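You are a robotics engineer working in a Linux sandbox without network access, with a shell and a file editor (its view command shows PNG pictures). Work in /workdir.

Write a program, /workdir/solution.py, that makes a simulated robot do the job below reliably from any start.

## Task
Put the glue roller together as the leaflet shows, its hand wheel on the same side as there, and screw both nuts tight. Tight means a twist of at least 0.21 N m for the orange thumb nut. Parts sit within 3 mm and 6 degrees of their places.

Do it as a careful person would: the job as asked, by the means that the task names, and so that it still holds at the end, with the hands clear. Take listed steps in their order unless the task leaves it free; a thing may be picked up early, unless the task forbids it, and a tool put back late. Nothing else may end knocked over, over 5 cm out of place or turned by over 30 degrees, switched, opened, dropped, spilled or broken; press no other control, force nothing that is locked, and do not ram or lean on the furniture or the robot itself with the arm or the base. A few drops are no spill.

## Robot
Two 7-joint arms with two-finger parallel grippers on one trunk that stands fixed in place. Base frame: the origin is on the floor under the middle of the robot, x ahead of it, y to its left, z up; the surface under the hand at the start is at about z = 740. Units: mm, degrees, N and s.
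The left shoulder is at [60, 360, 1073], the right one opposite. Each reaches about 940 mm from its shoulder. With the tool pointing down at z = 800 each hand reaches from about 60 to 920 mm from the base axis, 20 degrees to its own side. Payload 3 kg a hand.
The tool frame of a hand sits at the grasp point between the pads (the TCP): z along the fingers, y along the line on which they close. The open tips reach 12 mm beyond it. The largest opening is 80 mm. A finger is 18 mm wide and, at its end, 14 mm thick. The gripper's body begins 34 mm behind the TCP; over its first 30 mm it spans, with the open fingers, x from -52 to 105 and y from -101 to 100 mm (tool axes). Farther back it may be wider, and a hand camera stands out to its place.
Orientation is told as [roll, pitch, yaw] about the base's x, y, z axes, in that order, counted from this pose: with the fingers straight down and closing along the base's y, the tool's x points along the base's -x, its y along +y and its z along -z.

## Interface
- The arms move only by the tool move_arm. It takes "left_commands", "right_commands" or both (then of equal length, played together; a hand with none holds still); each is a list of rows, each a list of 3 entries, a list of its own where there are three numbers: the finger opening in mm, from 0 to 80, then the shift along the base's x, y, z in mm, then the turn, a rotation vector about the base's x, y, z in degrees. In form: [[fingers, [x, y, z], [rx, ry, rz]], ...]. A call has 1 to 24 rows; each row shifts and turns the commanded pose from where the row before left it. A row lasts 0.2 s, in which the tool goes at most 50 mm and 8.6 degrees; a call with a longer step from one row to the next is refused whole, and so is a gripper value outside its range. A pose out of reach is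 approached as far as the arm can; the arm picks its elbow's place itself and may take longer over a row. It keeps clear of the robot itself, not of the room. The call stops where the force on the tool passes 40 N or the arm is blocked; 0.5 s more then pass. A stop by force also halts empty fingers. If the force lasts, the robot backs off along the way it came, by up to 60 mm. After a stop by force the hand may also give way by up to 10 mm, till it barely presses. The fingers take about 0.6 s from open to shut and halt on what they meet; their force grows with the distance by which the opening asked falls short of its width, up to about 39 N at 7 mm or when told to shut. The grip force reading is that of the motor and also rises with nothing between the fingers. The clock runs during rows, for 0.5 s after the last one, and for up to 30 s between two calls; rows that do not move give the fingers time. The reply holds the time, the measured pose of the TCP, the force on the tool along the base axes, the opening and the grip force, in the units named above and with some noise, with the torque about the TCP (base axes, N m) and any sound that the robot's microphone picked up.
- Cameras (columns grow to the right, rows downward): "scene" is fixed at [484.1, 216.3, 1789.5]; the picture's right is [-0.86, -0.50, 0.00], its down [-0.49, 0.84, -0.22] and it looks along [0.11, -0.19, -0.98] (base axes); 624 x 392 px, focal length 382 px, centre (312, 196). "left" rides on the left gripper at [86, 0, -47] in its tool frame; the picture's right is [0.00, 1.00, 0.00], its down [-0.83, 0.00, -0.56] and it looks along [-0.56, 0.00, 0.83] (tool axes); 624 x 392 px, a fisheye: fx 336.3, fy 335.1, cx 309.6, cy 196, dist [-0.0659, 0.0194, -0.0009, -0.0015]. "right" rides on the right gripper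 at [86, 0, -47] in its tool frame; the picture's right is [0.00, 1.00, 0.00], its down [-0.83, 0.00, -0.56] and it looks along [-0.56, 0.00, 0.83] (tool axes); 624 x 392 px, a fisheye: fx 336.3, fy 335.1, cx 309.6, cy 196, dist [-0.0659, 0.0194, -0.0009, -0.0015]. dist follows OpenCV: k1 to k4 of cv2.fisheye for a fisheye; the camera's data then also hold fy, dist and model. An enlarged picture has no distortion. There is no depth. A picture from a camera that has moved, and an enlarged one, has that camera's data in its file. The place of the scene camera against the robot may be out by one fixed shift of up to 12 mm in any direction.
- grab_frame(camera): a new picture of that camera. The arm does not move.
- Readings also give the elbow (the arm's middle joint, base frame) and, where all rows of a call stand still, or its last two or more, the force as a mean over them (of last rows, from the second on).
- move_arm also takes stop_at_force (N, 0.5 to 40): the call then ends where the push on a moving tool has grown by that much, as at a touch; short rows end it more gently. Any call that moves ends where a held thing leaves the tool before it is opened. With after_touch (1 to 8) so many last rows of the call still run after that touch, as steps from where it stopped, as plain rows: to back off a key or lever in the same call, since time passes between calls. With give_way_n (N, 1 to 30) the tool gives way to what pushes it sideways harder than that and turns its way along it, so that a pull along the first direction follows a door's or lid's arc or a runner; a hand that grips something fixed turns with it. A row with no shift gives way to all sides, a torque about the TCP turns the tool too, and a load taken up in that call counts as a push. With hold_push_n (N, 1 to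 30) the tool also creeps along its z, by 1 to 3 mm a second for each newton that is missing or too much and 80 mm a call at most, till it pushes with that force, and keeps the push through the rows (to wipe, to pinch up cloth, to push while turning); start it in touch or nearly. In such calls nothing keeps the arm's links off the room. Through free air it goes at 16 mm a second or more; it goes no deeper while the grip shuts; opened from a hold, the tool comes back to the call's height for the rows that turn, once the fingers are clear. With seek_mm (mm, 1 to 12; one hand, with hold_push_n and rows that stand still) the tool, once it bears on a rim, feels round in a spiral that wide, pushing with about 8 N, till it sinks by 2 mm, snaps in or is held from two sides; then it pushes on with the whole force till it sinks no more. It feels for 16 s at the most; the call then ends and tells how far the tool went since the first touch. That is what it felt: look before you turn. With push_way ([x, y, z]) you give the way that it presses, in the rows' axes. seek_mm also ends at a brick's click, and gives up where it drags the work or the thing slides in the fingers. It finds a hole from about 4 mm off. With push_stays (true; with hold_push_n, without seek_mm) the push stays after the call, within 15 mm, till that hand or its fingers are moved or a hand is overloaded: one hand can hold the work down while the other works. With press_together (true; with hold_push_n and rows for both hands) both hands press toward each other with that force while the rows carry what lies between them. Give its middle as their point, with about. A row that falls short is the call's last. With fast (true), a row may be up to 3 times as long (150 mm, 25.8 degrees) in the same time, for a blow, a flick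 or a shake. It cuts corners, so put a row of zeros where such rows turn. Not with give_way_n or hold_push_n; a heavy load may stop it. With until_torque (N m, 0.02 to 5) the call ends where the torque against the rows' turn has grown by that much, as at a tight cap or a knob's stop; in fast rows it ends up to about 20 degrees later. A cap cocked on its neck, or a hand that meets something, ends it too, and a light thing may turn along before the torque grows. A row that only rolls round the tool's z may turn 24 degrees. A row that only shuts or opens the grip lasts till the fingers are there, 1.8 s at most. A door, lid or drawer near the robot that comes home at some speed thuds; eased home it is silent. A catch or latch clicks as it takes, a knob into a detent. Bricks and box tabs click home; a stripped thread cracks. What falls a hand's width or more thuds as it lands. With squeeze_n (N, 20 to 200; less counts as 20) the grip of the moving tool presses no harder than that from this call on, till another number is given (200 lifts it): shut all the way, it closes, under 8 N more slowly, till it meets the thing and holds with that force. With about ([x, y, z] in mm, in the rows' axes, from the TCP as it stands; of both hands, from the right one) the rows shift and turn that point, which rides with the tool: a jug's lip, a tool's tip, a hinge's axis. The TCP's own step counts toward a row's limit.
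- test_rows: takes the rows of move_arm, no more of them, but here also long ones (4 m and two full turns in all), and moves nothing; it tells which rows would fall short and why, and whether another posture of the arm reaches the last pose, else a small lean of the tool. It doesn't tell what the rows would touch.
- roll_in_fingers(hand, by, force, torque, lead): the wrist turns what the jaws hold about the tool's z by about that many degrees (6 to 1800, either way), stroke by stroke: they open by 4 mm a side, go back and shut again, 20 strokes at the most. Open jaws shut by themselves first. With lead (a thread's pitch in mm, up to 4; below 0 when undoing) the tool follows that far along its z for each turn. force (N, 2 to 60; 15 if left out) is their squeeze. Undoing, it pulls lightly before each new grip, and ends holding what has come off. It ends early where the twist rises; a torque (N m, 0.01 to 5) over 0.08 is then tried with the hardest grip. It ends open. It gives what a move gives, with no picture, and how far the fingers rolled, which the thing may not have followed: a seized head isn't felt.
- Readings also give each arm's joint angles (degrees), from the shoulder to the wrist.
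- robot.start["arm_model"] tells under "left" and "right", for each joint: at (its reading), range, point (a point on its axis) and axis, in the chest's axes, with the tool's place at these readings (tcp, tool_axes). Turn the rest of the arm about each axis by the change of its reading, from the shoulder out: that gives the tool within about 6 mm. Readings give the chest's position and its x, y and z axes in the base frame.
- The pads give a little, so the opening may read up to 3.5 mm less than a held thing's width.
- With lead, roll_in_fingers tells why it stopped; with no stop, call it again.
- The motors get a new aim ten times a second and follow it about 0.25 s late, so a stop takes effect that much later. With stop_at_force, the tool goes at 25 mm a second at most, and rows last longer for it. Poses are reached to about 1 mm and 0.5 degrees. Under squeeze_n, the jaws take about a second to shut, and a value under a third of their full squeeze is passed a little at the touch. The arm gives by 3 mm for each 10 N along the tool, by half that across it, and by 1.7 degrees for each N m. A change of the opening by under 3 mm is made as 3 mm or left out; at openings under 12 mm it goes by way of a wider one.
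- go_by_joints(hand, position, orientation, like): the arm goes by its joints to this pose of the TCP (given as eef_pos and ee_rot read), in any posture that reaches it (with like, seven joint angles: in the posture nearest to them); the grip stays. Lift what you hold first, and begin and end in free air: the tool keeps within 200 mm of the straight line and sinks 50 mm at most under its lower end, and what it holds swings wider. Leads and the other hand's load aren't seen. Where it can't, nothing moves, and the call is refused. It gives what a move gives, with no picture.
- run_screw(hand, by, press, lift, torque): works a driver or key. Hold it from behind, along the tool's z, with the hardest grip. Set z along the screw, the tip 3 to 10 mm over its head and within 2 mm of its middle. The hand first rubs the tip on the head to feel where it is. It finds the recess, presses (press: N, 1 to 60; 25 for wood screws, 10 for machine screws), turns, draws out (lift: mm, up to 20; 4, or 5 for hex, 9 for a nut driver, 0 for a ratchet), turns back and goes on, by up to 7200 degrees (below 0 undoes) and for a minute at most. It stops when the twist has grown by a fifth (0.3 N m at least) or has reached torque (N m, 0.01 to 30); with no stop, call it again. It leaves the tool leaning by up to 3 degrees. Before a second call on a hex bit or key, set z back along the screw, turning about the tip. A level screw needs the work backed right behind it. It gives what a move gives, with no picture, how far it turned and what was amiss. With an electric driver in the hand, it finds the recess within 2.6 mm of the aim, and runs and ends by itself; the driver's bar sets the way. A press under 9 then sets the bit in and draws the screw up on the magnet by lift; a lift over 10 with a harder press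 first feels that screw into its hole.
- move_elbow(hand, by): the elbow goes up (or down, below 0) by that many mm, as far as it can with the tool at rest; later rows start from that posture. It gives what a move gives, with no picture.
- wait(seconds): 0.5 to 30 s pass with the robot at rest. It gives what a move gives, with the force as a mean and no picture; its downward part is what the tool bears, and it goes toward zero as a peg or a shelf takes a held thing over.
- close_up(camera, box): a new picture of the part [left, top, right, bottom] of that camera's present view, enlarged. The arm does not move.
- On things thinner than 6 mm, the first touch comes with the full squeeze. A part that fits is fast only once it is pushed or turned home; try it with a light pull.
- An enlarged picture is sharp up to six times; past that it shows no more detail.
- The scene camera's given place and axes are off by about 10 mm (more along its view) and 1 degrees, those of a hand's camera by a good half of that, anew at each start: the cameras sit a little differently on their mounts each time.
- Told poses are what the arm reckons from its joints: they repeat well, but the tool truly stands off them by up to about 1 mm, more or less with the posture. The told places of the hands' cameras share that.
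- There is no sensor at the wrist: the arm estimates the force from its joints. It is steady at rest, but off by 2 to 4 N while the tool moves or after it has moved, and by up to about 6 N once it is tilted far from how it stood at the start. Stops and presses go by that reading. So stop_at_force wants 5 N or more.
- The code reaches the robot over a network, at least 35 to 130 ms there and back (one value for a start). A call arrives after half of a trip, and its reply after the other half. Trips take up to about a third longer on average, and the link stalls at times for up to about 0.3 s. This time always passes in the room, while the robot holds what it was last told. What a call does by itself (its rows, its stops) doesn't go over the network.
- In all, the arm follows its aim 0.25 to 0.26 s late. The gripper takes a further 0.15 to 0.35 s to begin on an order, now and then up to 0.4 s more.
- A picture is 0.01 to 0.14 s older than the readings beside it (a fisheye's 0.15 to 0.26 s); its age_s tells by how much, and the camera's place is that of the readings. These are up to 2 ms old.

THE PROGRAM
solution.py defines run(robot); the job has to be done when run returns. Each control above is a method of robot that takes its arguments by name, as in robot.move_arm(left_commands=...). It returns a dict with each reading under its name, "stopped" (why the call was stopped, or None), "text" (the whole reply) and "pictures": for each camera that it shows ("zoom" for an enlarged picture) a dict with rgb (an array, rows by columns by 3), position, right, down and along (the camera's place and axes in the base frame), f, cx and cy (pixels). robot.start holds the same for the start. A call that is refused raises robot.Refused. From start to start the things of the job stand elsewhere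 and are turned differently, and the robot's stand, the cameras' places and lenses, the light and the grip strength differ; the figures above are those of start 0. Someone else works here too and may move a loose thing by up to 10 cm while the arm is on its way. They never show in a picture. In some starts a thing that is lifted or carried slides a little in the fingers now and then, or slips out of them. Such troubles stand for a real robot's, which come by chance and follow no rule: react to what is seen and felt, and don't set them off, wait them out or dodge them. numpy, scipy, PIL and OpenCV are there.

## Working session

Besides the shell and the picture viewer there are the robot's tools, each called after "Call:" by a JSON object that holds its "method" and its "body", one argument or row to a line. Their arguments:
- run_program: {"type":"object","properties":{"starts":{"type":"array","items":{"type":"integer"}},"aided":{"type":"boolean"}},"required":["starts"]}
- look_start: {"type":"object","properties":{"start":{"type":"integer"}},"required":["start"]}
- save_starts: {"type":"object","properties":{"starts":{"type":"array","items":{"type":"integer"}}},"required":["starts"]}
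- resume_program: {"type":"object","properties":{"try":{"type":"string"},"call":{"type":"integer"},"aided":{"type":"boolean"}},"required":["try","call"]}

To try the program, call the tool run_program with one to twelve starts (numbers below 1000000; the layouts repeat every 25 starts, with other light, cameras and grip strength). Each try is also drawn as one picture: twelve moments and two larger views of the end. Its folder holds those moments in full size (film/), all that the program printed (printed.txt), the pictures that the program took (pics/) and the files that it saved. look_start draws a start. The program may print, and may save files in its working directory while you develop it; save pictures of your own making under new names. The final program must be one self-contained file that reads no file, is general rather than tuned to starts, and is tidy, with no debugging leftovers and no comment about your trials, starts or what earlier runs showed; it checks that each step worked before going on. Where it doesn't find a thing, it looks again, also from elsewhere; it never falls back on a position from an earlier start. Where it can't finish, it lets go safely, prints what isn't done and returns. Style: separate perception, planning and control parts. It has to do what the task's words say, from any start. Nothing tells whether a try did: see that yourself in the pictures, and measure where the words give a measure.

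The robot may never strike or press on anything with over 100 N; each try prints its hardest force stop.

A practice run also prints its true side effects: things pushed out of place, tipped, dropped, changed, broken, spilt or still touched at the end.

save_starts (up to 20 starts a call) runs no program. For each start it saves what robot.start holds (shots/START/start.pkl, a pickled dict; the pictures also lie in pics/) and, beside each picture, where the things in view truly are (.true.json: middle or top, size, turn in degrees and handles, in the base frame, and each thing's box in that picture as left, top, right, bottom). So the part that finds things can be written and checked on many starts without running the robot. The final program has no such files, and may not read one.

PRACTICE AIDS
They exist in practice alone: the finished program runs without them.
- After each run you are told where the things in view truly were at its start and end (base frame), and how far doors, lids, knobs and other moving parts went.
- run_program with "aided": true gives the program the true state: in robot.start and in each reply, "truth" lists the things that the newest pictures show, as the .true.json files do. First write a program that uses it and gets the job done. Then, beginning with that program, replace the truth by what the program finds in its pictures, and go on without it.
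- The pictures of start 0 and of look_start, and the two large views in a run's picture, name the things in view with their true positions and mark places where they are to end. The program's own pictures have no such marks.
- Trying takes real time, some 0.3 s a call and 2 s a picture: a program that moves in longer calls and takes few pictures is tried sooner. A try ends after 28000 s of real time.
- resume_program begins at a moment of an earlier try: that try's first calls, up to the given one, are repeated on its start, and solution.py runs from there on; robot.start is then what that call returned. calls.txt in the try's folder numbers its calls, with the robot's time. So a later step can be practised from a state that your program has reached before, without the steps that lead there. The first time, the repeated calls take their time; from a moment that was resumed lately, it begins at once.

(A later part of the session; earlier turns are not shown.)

```bash
cd /workdir && cat src/32_grasps.py
```

```text
# ======================================================================================
# Planning: a grasp that suits both the place where a part lies and the place where it goes
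# ======================================================================================
PAD = np.array([(x, 0, z) for x in np.arange(-8.5, 9) for z in np.arange(-4.5, FINGER_TIP)])
CAMERA_PLACE = np.array([86.0, 0.0, -47.0])
HOVER = 40.0
LEAST_ROOM, AMPLE_ROOM = 1.2, 5.0
NEAR_EDGE = 545.0
EASY_REACH, FULL_REACH = 750.0, 815.0


@dataclass(eq=False)
class Grasp:
    """The tool's pose in the part's frame, the part's width there, and a cost for how unsure the hold is."""
    tool: np.ndarray
    width: float
    cost: float = 0.0
    rough: bool = False

    def squared(self):
        """The same grasp with the pads flat on the part's faces, as they are once they press."""
        across, point = self.tool[:3, 1], self.tool[:3, 3]
        return Grasp(pose(point) @ align(across, np.round(across)) @ pose(-point) @ self.tool, self.width)


@dataclass(eq=False)
class Site:
    """The poses that a part has or may get, their costs, and what the hand has to allow for there."""
    poses: np.ndarray
    obstacles: Obstacles
    spares: tuple
    costs: np.ndarray = 0.0
    falls: tuple = (0.0,)
    most_lean: float = 65.0


@dataclass(eq=False)
class Stance:
    """How the hand takes a part or lets it go: the part's resting pose, and the fingers' opening."""
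    cost: float
    tool: np.ndarray
    rest: np.ndarray
    opening: float
    fall: float


@dataclass(eq=False)
class Transfer:
    cost: float
    arm: "Arm"
    grasp: Grasp
    take: Stance
    leave: Stance


@lru_cache(maxsize=None)
def grasps_of(kind):
    grasps = []
    for grip in kind.grips:
        flips = (1,) if any(apply(twin, grip.axis) @ grip.axis < -0.99 for twin in kind.twins) else (1, -1)
        boxes = np.array(grip.boxes, float)
        low, high = boxes[:, 0].min(0), boxes[:, 1].max(0)
        width = (high - low) @ grip.axis
        hand = hand_solids(width + 4, width + 4)
        for angle, offset, bite, flip in itertools.product(grip.angles, grip.offsets, grip.bites, flips):
            along, across = apply(turn(grip.axis, angle), -EX if grip.axis[2] else -EZ), flip * grip.axis
            through = (low + high) / 2 + offset * np.cross(grip.axis, along)
            slanted = np.abs(along) > 1e-6
            entry = ((np.where(along > 0, low, high) - through)[slanted] / along[slanted]).max()
            tool = pose(through + (entry + bite - FINGER_TIP) * along,
                        np.array([np.cross(across, along), across, along]).T)
            pad = apply(tool, PAD)
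            within = (pad[:, None] >= boxes[:, 0]) & (pad[:, None] <= boxes[:, 1]) | (grip.axis > 0)
            contact = pad[within.all(2).any(1)]
            cloud = apply(inverse(tool), kind.shape.solids.cloud)
            from_camera = np.linalg.norm(cloud - CAMERA_PLACE, axis=1).min()
            if len(contact) >= 30 and hand.clearance(cloud, 2) > 1 and (from_camera > 20 or kind.stands):
                lever = np.cross(contact.mean(0) - kind.balance * EX, EZ) @ grip.axis
                grasps.append(Grasp(tool, width, 150 / len(contact) + (kind.weight * lever / 60) ** 2
                                    + abs(offset) / 40 + (25 / from_camera) ** 2))
    return grasps


def rough_grasps(thing):
    """Grasps from any side, to which a small part turns itself: for fishing it out of a tight spot."""
    corners, grasps = apply(thing.pose, thing.solids.corners) - thing.centre, []
    for yaw, lean, bite in itertools.product(range(0, 360, 10), range(-48, 49, 12), (6, 10, 15)):
        tool = turn(EZ, yaw) @ turn(EY, lean) @ DOWN
        across, up = corners @ tool[:3, 1], corners[:, 2]
        tips = max(up.max() - bite, up.min() + 1.5) - apply(tool, PAD)[:, 2].min()
        tool[:3, 3] = thing.centre + (across.min() + across.max()) / 2 * tool[:3, 1] + tips * EZ
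        if np.ptp(across) < FULL_OPENING - 7:
            grasps.append(Grasp(inverse(thing.pose) @ tool, np.ptp(across), np.ptp(across) / 8 + 15 / bite, True))
    return grasps


def backed_off(tool, by):
    """The pose that far back, on the steepest line that runs along the pads."""
    across = tool[:3, 1]
    return pose(by * unit(EZ - across[2] * across)) @ tool


def rough_costs(arm, site, grasps):
    """For each grasp and each of a site's poses: what the arm's posture and the hand's lean cost."""
    tools = site.poses[None] @ np.array([grasp.tool for grasp in grasps])[:, None]
    leans = np.degrees(np.arccos(np.clip(-tools[..., 2, 2], -1, 1)))
    costs, able = np.full(leans.shape, np.inf), leans < site.most_lean
    heights = tools[able][:, 2] @ np.insert(hand_solids(0, 0).corners, 3, 1, axis=1).T
    able[able] = heights.min(1, initial=np.inf) > TABLE_TOP
    costs[able] = arm.kinematics.postures(tools[able]).cost + (leans[able] / 30) ** 2
    return costs + site.costs


def best_stance(arm, site, grasp, rough, bound=np.inf):
    """The cheapest way, under the bound, for the hand to come to or leave a site with this grasp."""
    def hand(spare):
        return hand_solids(round(grasp.width), round(min(grasp.width + spare, FULL_OPENING)))

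    extras = sorted((fall / 12 + 8 / spare, fall, spare) for fall in site.falls for spare in site.spares)
    best = None
    for k in np.argsort(rough)[:14]:
        lowest_tool = site.poses[k] @ grasp.tool
        if rough[k] + extras[0][0] >= bound or site.obstacles.room(
                hand(min(site.spares)), shift(z=max(site.falls)) @ lowest_tool, 2) < LEAST_ROOM:
            continue
        for extra, fall, spare in extras:
            if rough[k] + extra < bound:
                tool, bodies = shift(z=fall) @ lowest_tool, [(hand(spare), np.eye(4))]
                way = [tool, backed_off(tool, 12), backed_off(tool, HOVER), raised(backed_off(tool, HOVER), bodies)]
                room = site.obstacles.way_room(arm.kinematics, way, bodies, AMPLE_ROOM)
                cost = rough[k] + extra + 4 / room - 4 / AMPLE_ROOM if room >= LEAST_ROOM else np.inf
                if cost < bound:
                    best, bound = Stance(cost, tool, site.poses[k], min(grasp.width + spare, FULL_OPENING), fall), cost
    return best


def plan_leaving(arm, grasp, target):
    return best_stance(arm, target, grasp, rough_costs(arm, target, [grasp])[0])


def plan_transfer(arms, grasps, source, target):
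    """The best arm and grasp to take a part from one site to another, or None."""
    options = []
    for arm in arms if grasps else ():
        here, there = rough_costs(arm, source, grasps), rough_costs(arm, target, grasps)
        options += [(grasp.cost + a.min() + b.min(), arm, grasp, a, b) for grasp, a, b in zip(grasps, here, there)]
    best, bound = None, np.inf
    for floor, arm, grasp, here, there in sorted(options, key=lambda option: option[0]):
        if floor + 1 >= bound:
            break
        take = best_stance(arm, source, grasp, here, bound - grasp.cost - there.min())
        leave = take and best_stance(arm, target, grasp, there, bound - grasp.cost - take.cost)
        if leave:
            best = Transfer(grasp.cost + take.cost + leave.cost, arm, grasp, take, leave)
            bound = 0.95 * best.cost
    return best


def lying_site(thing, others):
    return Site(thing.pose @ np.array(thing.kind.twins), Obstacles(others), (18, 12, 7))


def seat_site(step, frame, others):
    return Site(frame.pose @ step.seat @ np.array(step.kind.twins), Obstacles(others), (10, 6),
                falls=tuple(np.unique(np.linspace(0, step.fall, 7))), most_lean=4.0 if step.kind is NUT else 50.0)


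class Relief:
    """The table from above: how high things stand on it."""
    CELL, LOW, HIGH = 2.0, np.array([400.0, -700.0]), np.array([1200.0, 700.0])

    def __init__(self, things):
        self.heights = np.zeros(((self.HIGH - self.LOW) / self.CELL).astype(int), np.float32)
        bodies = [apply(thing.pose, body) for thing in things for body in thing.solids.bodies]
        for body in sorted(bodies, key=lambda body: body[:, 2].max()):
            outline = cv2.convexHull(np.stack(self.cells(body)[::-1], -1))
            cv2.fillConvexPoly(self.heights, outline, float(body[:, 2].max() - TABLE_TOP))
        self.heights[:int((NEAR_EDGE - self.LOW[0]) / self.CELL)] = -1

    def keep_between(self, things):
        """Trust the table's top only between these things, which stand on it."""
        corners = np.vstack([apply(thing.pose, thing.solids.corners) for thing in things])
        between = cv2.fillConvexPoly(np.zeros(self.heights.shape, np.uint8),
                                     cv2.convexHull(np.stack(self.cells(corners)[::-1], -1)), 1)
        self.heights[between == 0] = -1

    def cells(self, points):
        index = np.clip(np.round((points[..., :2] - self.LOW) / self.CELL), 0, np.array(self.heights.shape) - 1)
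        return tuple(np.moveaxis(index.astype(np.int32), -1, 0))

    def margins(self, free):
        """For each cell, the distance to the nearest one that is not free."""
        return self.CELL * cv2.distanceTransform(free.astype(np.uint8), cv2.DIST_L2, 5)


def free_spots(radius, others, shoulder):
    """A few level places with room for that radius, within reach of that shoulder, and the cost of each."""
    relief = Relief(others)
    relief.keep_between([other for other in others if other.kind.stands])
    spots = np.array([(*spot, TABLE_TOP) for spot in grid((NEAR_EDGE, -500), (860, 500), 12)])
    cells, costs = relief.cells(spots), np.full(len(spots), np.inf)
    for level in (0, BOARD_THICKNESS):
        spare = relief.margins(np.abs(relief.heights - level) < 0.5)[cells] - 0.8 * radius
        spots[spare > 0, 2], costs[spare > 0] = TABLE_TOP + level, 8 / spare[spare > 0]
    for height, wanted in ((12, 45), (60, 110)):
        costs += 3 * np.maximum(1 - (relief.margins(relief.heights < height)[cells] - radius) / wanted, 0)
    costs += np.maximum(np.linalg.norm(spots[:, :2] - shoulder[:2], axis=1) - 720, 0) / 12
    chosen = []
    for k in np.argsort(costs)[:np.isfinite(costs).sum()]:
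        if len(chosen) < 6 and all(np.linalg.norm(spots[k] - spots[other]) > 55 for other in chosen):
            chosen.append(k)
    return [(spots[k], costs[k]) for k in chosen]


def ways_to_rest(kind):
    """Groups of turns, best first: upright, tipped so that the part rights itself, on a side, or nearly so."""
    def tipped(place, share):
        size = np.ptp(apply(place, kind.shape.solids.corners), axis=0)
        tips = share * np.degrees(np.arctan2(size[:2], size[2]))
        return [turn(axis, side * tip) @ place for axis, tip in zip((EY, EX), tips) for side in (-1, 1)]

    level = np.eye(4)
    if kind.rolls:
        return [[level]]
    sides = [align(up, EZ) for up in (EX, -EX, EY, -EY) if np.abs(up) @ kind.shape.solids.high < 31]
    return [[level], tipped(level, 0.45), tipped(level, 0.8), sides,
            [place for side in sides for place in tipped(side, 0.5)]]


def resting_sites(kind, groups, others, shoulder, falls=(0.0, 3.0)):
    """For each group of turns, the free places where a part may be put down like that."""
    shape, obstacles = kind.shape, Obstacles(others)
    spots = free_spots(min(shape.radius, 62), others, shoulder)
    for turns in groups:
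        poses, costs = [], []
        for (spot, cost), tilt, yaw in itertools.product(spots, turns, range(0, 360, 30)):
            place = turn(EZ, yaw) @ pose(rotation=tilt[:3, :3]) @ pose(-shape.centre)
            place = pose(spot - EZ * apply(place, shape.solids.corners)[:, 2].min()) @ place
            if not kind.rolls or obstacles.room(shape.solids, shift(z=8) @ place, 8) > 7:
                poses.append(place)
                costs.append(cost)
        if poses:
            yield Site(np.array(poses), obstacles, (10, 6), np.array(costs), falls)


def plan_restaging(arms, thing, others, shoulder):
    """A transfer that turns a part toward upright, else one that brings it to a freer place; and its site."""
    kind, source = thing.kind, lying_site(thing, others)
    options = [(grasps_of(kind), ways_to_rest(kind) + [[thing.pose]]), (rough_grasps(thing), [[thing.pose]])]
    for grasps, groups in options:
        for site in resting_sites(kind, groups, others, shoulder):
            if transfer := plan_transfer(arms, grasps, source, site):
                return transfer, site
    return None


def ways_into_the_open(thing, obstacles, shoulder):
    """Level moves that take a part away from tall things, or nearer to the arm, best first."""
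    relief = Relief(obstacles.things)
    margins = relief.margins((relief.heights >= 0) & (relief.heights < 12))

    def merit(move):
        spot = thing.centre + move
        return min(margins[relief.cells(spot)], 80) - max(np.linalg.norm((spot - shoulder)[:2]) - EASY_REACH, 0)

    def room(move):
        return obstacles.firm.room(thing.solids, pose(move + 3 * EZ) @ thing.pose, 2)

    least, present, moves = room(np.zeros(3)) - 1, merit(np.zeros(3)), []
    for x, y in circle((0, 0), 10, 24):
        moves += itertools.takewhile(lambda move: room(move) > least, np.arange(1, 9)[:, None] * (x, y, 0))
    return sorted((move for move in moves if merit(move) > present + 5), key=merit, reverse=True)


def plan_raking(arms, thing, others, shoulder):
    """An arm, the pose in which its shut fingers press on a part, and the move that draws the part out."""
    obstacles, bodies = Obstacles(others), [(hand_solids(0, 0), np.eye(4))]
    top = np.r_[thing.centre[:2], apply(thing.pose, thing.solids.corners)[:, 2].max()]
    stances = []
    for lean, yaw, arm in itertools.product((0, -15, 15, -30, 30, -42, 42, -52, 52), range(0, 360, 15), arms):
        tool = pose(top) @ turn(EZ, yaw) @ turn(EY, lean) @ DOWN @ shift(9 * np.sign(lean), 0, -FINGER_TIP)
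        way = [shift(z=-2) @ tool, shift(z=15) @ tool, raised(tool, bodies)]
        if obstacles.way_room(arm.kinematics, way, bodies, 3) > 2:
            stances.append((arm, tool))
    for move, (arm, tool) in itertools.product(ways_into_the_open(thing, obstacles, shoulder)[:40], stances[:25]):
        way = [pose(share * move - 2 * EZ) @ tool for share in (1, 0.75, 0.5, 0.25)]
        if obstacles.way_room(arm.kinematics, [raised(way[0], bodies)] + way, bodies, 3) > 2:
            return arm, tool, move
    return None


def refuges(arm, others):
    """Sites for getting rid of a held part, best first; a roller goes back to where it lay."""
    kind, shoulder = arm.load.kind, arm.kinematics.shoulder
    origin = [Site(arm.origin @ np.array(kind.twins), Obstacles(others), (10, 6), falls=(0.0, 3.0))]
    yield from origin * kind.rolls
    yield from resting_sites(kind, ways_to_rest(kind), others, shoulder)
    yield from origin
    yield from resting_sites(kind, [[DOWN @ inverse(arm.grasp.tool)]], others, shoulder, (0.0, 4.0, 8.0, 16.0))
```

```bash
cd /workdir && cat src/50_survey.py
```

```text
# ======================================================================================
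# The bench: what is known to be where, and the looks that keep that true
# ======================================================================================
WORK_AREA = np.array([(490.0, -570.0), (990.0, 570.0)])
PARTS = [step.kind for step in STEPS]
BOARDS = (ROLLER_BOARD, BEARING_BOARD)
MOST_ODDNESS = 2.0


def oddness(patch, kind):
    """How unlike that kind of part a patch is: 0 at best, inf for the wrong colour."""
    sides = np.sort(kind.shape.solids.high - kind.shape.solids.low)
    usual = sides[1] * sides[2] * (0.6 if kind.rolls else 0.9)
    if patch.colour == kind.colour or {patch.colour, kind.colour} == {"gold", "orange"}:
        return abs(np.log(patch.area / usual)) + (patch.colour != kind.colour)
    return np.inf


class Bench:
    def __init__(self, robot):
        self.arms = [Arm(robot, "left"), Arm(robot, "right")]
        self.things = []
        self.overviews = []
        self.survey_eyes = {}
        self.last_seen = {}

    def all_of(self, *kinds):
        return [thing for thing in self.things if thing.kind in kinds]

    @property
    def frame(self):
        return self.all_of(FRAME)[0]

    def others(self, *left_out):
        held = [arm.load for arm in self.arms]
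        return [thing for thing in self.things if thing not in left_out and thing not in held]

    def nearest_arm(self, point):
        return min(self.arms, key=lambda arm: np.linalg.norm(point[:2] - arm.kinematics.shoulder[:2]))

    def missing(self):
        return [kind for kind in dict.fromkeys(PARTS) if len(self.all_of(kind)) < PARTS.count(kind)]

    def forget(self, thing):
        """Take a part's place as unknown, so that it will be looked for."""
        if thing in self.things and not thing.step:
            self.things.remove(thing)
            self.last_seen[thing.kind] = thing.centre

    def loose(self, kind):
        """The parts of a kind that are not yet seated; a missing one is sought near its last place, then all over."""
        areas = [WORK_AREA] * 4
        if kind in self.last_seen:
            spot = np.clip(self.last_seen[kind][:2], WORK_AREA[0] + 80, WORK_AREA[1] - 80)
            areas = [(spot - 135, spot + 135)] * 2 + areas
        for area in areas:
            if kind in self.missing():
                self.identify([patch for arm in sorted(self.arms, key=self.is_parked)
                               for patch in self.patches_in(self.look_over(arm, *area))])
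        things = [thing for thing in self.all_of(kind) if not thing.step]
        if not things:
            raise Hopeless(f"the {kind.name} is nowhere to be seen")
        return things

    def set_frame(self, place):
        move = on_table(place) @ inverse(self.frame.pose)
        for thing in self.things:
            if thing.step or thing.kind is FRAME:
                thing.pose = move @ thing.pose

    @staticmethod
    def rest_pose(arm):
        x, y, _ = arm.kinematics.shoulder
        return shift(x + 390, y + 160 * np.sign(y), TABLE_TOP + 310) @ DOWN

    def is_parked(self, arm):
        return difference(arm.aim, self.rest_pose(arm))[0] < 20

    def park(self, arm):
        if not self.is_parked(arm):
            self._travel(arm, self.rest_pose(arm))
            arm.unwind()

    def travel(self, arm, goal):
        """Bring the tool to the goal, with the other arm out of the way."""
        for other in self.arms:
            if other is not arm:
                self.park(other)
        self._travel(arm, goal)

    def _travel(self, arm, goal):
        arm.aim = arm.tool
        way = plan_route(arm, Obstacles(self.others()), goal)
        if way is None:
            raise Setback("no free way leads there")
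        arrived = arm.follow(way, 35.0)
        failure = arm.stopped or "out of reach"
        arm.raise_elbow()
        if not arrived:
            raise Setback(f"the {arm.side} arm was stopped on its way: {failure}")
        if difference(arm.aim, goal)[0] > 0.5 and not arm.feel_to(goal):
            raise Setback(f"the {arm.side} hand met something on its way down")

    def go_and_see(self, arm, point, radius, distance, drawback, blockers=()):
        """Go where the camera sees round the point; False if there is no such place."""
        obstacles = Obstacles(self.others())
        tool = plan_view(arm, obstacles, Obstacles(blockers), point, 0.5 * radius, distance, drawback)
        if tool is None:
            tool = plan_view(arm, obstacles, Obstacles([]), point, 0.2 * radius, distance, drawback)
        if tool is not None:
            self.travel(arm, tool)
        return tool is not None

    def first_look(self, *kinds):
        """Find the leaflet or the frame, with the hand higher than anything on the table."""
        found = {}
        for (ahead, aside), arm in itertools.product(((560, 70), (500, 200), (620, 0)), self.arms):
            side = np.sign(arm.kinematics.shoulder[1])
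            self.travel(arm, shift(ahead, side * aside, TABLE_TOP + 320) @ turn(EZ, -side * aside / 8)
                        @ turn(EY, -20) @ DOWN)
            picture = arm.photograph(np.array([830, 0, TABLE_TOP + 20]), 290)
            reds = sorted(colour_patches(picture, ["red"], height=TABLE_TOP + 30), key=lambda patch: -patch.area)
            places = {FRAME: [seed for red in reds[:2] for seed in grid(red.centre[:2] - 72, red.centre[:2] + 72, 48)],
                      LEAFLET: grid((800, -300), (1150, 300), 36)}
            for kind in kinds:
                if places[kind] and kind not in found:
                    match = search(kind, places[kind], [picture], 24, blockers=[Thing(*item) for item in found.items()])
                    if match.score > GOOD_SCORE and match.seen > 0.3:
                        found[kind] = on_table(match.pose)
                        self.overviews = [picture] if kind is LEAFLET else self.overviews
            if len(found) == len(kinds):
                return found
        raise Setback(f"the {' or the '.join(kind.name for kind in kinds)} is not to be seen")

    def measure_frame(self, arm, count):
        """Look at the frame from several sides, which also tells how the camera sits on the hand."""
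        pictures, sightings, blockers = [], [], self.others(self.frame)
        views = itertools.cycle([((0, -18, 50), 135, 320), ((-45, 0, 85), 90, 175), ((45, 0, 85), 90, 175)])
        for spot, radius, distance in itertools.islice(views, count):
            point = apply(self.frame.pose, spot)
            eyes = [picture.eye for picture in pictures]
            if self.go_and_see(arm, point, 0.7 * radius, distance, partial(sameness, point, eyes)):
                picture = arm.photograph(point, radius)
                match = search(FRAME, [self.frame.centre], [picture], 18, blockers=blockers)
                if match.score > GOOD_SCORE and same_pose(FRAME, match.pose, self.frame.pose, 30, 15):
                    pictures.append(picture)
                    sightings.append(match.pose)
        match = calibrate(pictures, sightings, blockers) if len(pictures) > 1 else None
        if match is None or match.score <= GOOD_SCORE:
            raise Setback("the frame is not where it was")
        self.set_frame(match.pose)
        if not arm.camera.cast.any():
            arm.camera.cast = colour_cast(pictures, self.frame, blockers)

    def check_frame(self):
        """Make sure of the frame's place, and find it anew if it has been moved."""
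        try:
            self.measure_frame(self.nearest_arm(self.frame.centre), 3)
        except Setback:
            self.set_frame(self.first_look(FRAME)[FRAME])
            self.measure_frame(self.nearest_arm(self.frame.centre), 3)

    def see_frame(self, picture, blockers=()):
        """The frame's pose as this picture shows it."""
        match = best_fit(FRAME, [self.frame.pose], picture, ON_TABLE, self.others(self.frame) + list(blockers), (1, 4))
        if match.score < GOOD_SCORE:
            raise Setback("the frame is not where it was")
        self.set_frame(match.pose)
        return match.pose

    def inspect(self, arm, thing, step):
        """Look whether a part that was put in has reached its seat, and note where it is."""
        kind, others = thing.kind, self.others(thing)
        if not self.go_and_see(arm, thing.centre, 0, 230, partial(hidden_share, thing, Obstacles(others))):
            raise Setback(f"the {kind.name} can't be looked at")
        picture = arm.photograph(thing.centre, kind.shape.radius + 45)
        seat = self.see_frame(picture) @ step.seat
        match = best_fit(kind, [shift(z=height) @ seat for height in (0, 3, 6, *range(10, int(step.entry), 5))],
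                         picture, NEARLY, others, (1.5,))
        if match.score < GOOD_SCORE:
            raise Setback(f"the {kind.name} is not to be seen at its seat")
        thing.pose = slid_over(kind, match.pose, seat, picture.eye)
        if sits_at(kind, thing.pose, seat):
            thing.step, thing.pose = step, self.frame.pose @ step.seat
        return thing.step is step

    def photograph_patch(self, arm, patch, waiting, count, distance, earlier=()):
        """Get that many pictures of a patch, and on the way of the waiting ones that show well."""
        tall = self.all_of(FRAME, LEAFLET) if patch.colour else []
        while len(patch.pictures) < count:
            eyes = list(earlier) + [picture.eye for picture in patch.pictures]
            drawback = partial(sameness, patch.centre, eyes)
            if not self.go_and_see(arm, patch.centre, patch.radius, distance, drawback, tall):
                return
            eye = (arm.tool @ arm.camera.mount)[:3, 3]
            for other in [patch] + waiting:
                sight = eye - other.centre
                if other is patch or (
                        len(other.pictures) < count and np.linalg.norm(sight) < 1.35 * distance
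                        and angle_between(sight, EZ) < 52
                        and all(angle_between(sight, picture.eye - other.centre) > 28 for picture in other.pictures)
                        and in_sight(arm, arm.tool, other.centre, 0.7 * other.radius, Obstacles(tall))):
                    other.pictures.append(arm.photograph(other.centre, other.radius))

    def look_over(self, arm, low, high):
        """Photograph this arm's share of a rectangle of the table, tile by tile, from a new side each time."""
        tiles = [Patch(None, np.r_[middle, TABLE_TOP + 10], 0, 165) for middle in grid(low, high, 270)
                 if self.nearest_arm(middle) is arm]
        for k, tile in enumerate(tiles):
            eyes = self.survey_eyes.setdefault(tuple(np.round(tile.centre / 100)), [])
            self.photograph_patch(arm, tile, [] if eyes else tiles[k + 1:], 1, 320, eyes)
            eyes += [picture.eye for picture in tile.pictures]
        return [tile for tile in tiles if tile.pictures]

    def find_furniture(self, arm, pictures):
        leaflet = self.all_of(LEAFLET)[0]
        self.overviews += pictures
        match = search(LEAFLET, [leaflet.centre], self.overviews, 24, blockers=self.others(leaflet))
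        if match.score > GOOD_SCORE:
            leaflet.pose = on_table(match.pose)
        if all(self.nearest_arm(board.centre) is not arm for board in self.all_of(*BOARDS)):
            seeds = [seed for seed in grid(WORK_AREA[0] + 90, WORK_AREA[1] - 90, 60) if self.nearest_arm(seed) is arm]
            matches = {kind: search(kind, seeds, pictures, 30) for kind in BOARDS if not self.all_of(kind)}
            kind = max(matches, key=lambda kind: matches[kind].score + 0.12 * (kind is ROLLER_BOARD), default=None)
            if kind and matches[kind].score > 0.35:
                self.things.append(Thing(kind, on_table(matches[kind].pose)))

    def patches_in(self, tiles):
        colours = sorted({kind.colour for kind in PARTS})
        return [patch for tile in tiles for patch in colour_patches(tile.pictures[0], colours, self.others())
                if np.abs(patch.centre - tile.centre).max() < tile.radius
                and (patch.centre[:2] > WORK_AREA[0]).all() and (patch.centre[:2] < WORK_AREA[1]).all()]

    def explained(self, patch):
        return any(thing.solids.distance(apply(inverse(thing.pose), patch.centre[None]))[0] < 10
                   or np.linalg.norm(thing.centre - patch.centre) < 18
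                   for thing in self.all_of(*PARTS) if thing in self.others())

    def survey(self):
        self.things = [Thing(*item) for item in self.first_look(FRAME, LEAFLET).items()]
        for again in (False, True):
            patches = []
            for arm in self.arms if self.missing() else ():
                if not again:
                    self.measure_frame(arm, 6)
                if tiles := self.look_over(arm, *WORK_AREA):
                    self.find_furniture(arm, [tile.pictures[0] for tile in tiles])
                    patches += self.patches_in(tiles)
            self.identify(patches)
        return True

    def identify(self, found):
        """Find out which missing parts the patches are, the likeliest ones first."""
        patches = []
        for patch in sorted(found, key=lambda patch: -patch.area):
            if not any(other.colour == patch.colour and np.linalg.norm(other.centre - patch.centre) < 20
                       for other in patches):
                patch.radius = 1.15 * patch.radius + 30
                patches.append(patch)

        def least_oddness(patch):
            return min([oddness(patch, kind) for kind in self.missing()], default=np.inf)

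        for limit in (0.7, MOST_ODDNESS):
            for arm in sorted(self.arms, key=self.is_parked):
                while mine := sorted([patch for patch in patches if least_oddness(patch) < limit
                                      and self.nearest_arm(patch.centre) is arm and not self.explained(patch)],
                                     key=lambda patch: (-len(patch.pictures), least_oddness(patch))):
                    patches.remove(mine[0])
                    self.photograph_patch(arm, mine[0], mine[1:], 2, 290)
                    self.recognise(arm, mine[0])
                    mine[0].pictures.clear()

    def recognise(self, arm, patch):
        """Note the missing part that a patch turns out to be; a doubtful one gets a second look."""
        kinds = [kind for kind in self.missing() if oddness(patch, kind) < MOST_ODDNESS]
        obstacles = Obstacles(self.others())
        for second_look in (False, True):
            if len(patch.pictures) < 2:
                return
            matches = {kind: search(kind, [patch.centre], patch.pictures, 56 if kind.rolls else 24,
                                    (0, 7, 14) if kind.rolls else (0, BOARD_THICKNESS), self.others(),
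                                    partial(obstacles.bear, kind))
                       for kind in kinds}
            kinds = sorted((kind for kind in kinds if matches[kind].score > 0.35 and matches[kind].tint > 0.15),
                           key=lambda kind: -matches[kind].score)
            for kind in kinds:
                match = matches[kind]
                wanted = SURE_SCORE - 0.08 * second_look + 0.16 * (not obstacles.bear(kind, match.pose))
                if match.seen > (0.3 if second_look else 0.6) and match.score > wanted:
                    self.things.append(Thing(kind, obstacles.rested(kind, match.pose)))
                    return
            if not kinds or second_look:
                return
            eyes = [picture.eye for picture in patch.pictures]
            centre = apply(matches[kinds[0]].pose, kinds[0].shape.centre)
            patch = Patch(patch.colour, centre, patch.area, kinds[0].shape.radius + 25)
            self.photograph_patch(arm, patch, [], 2, 250, eyes)
```

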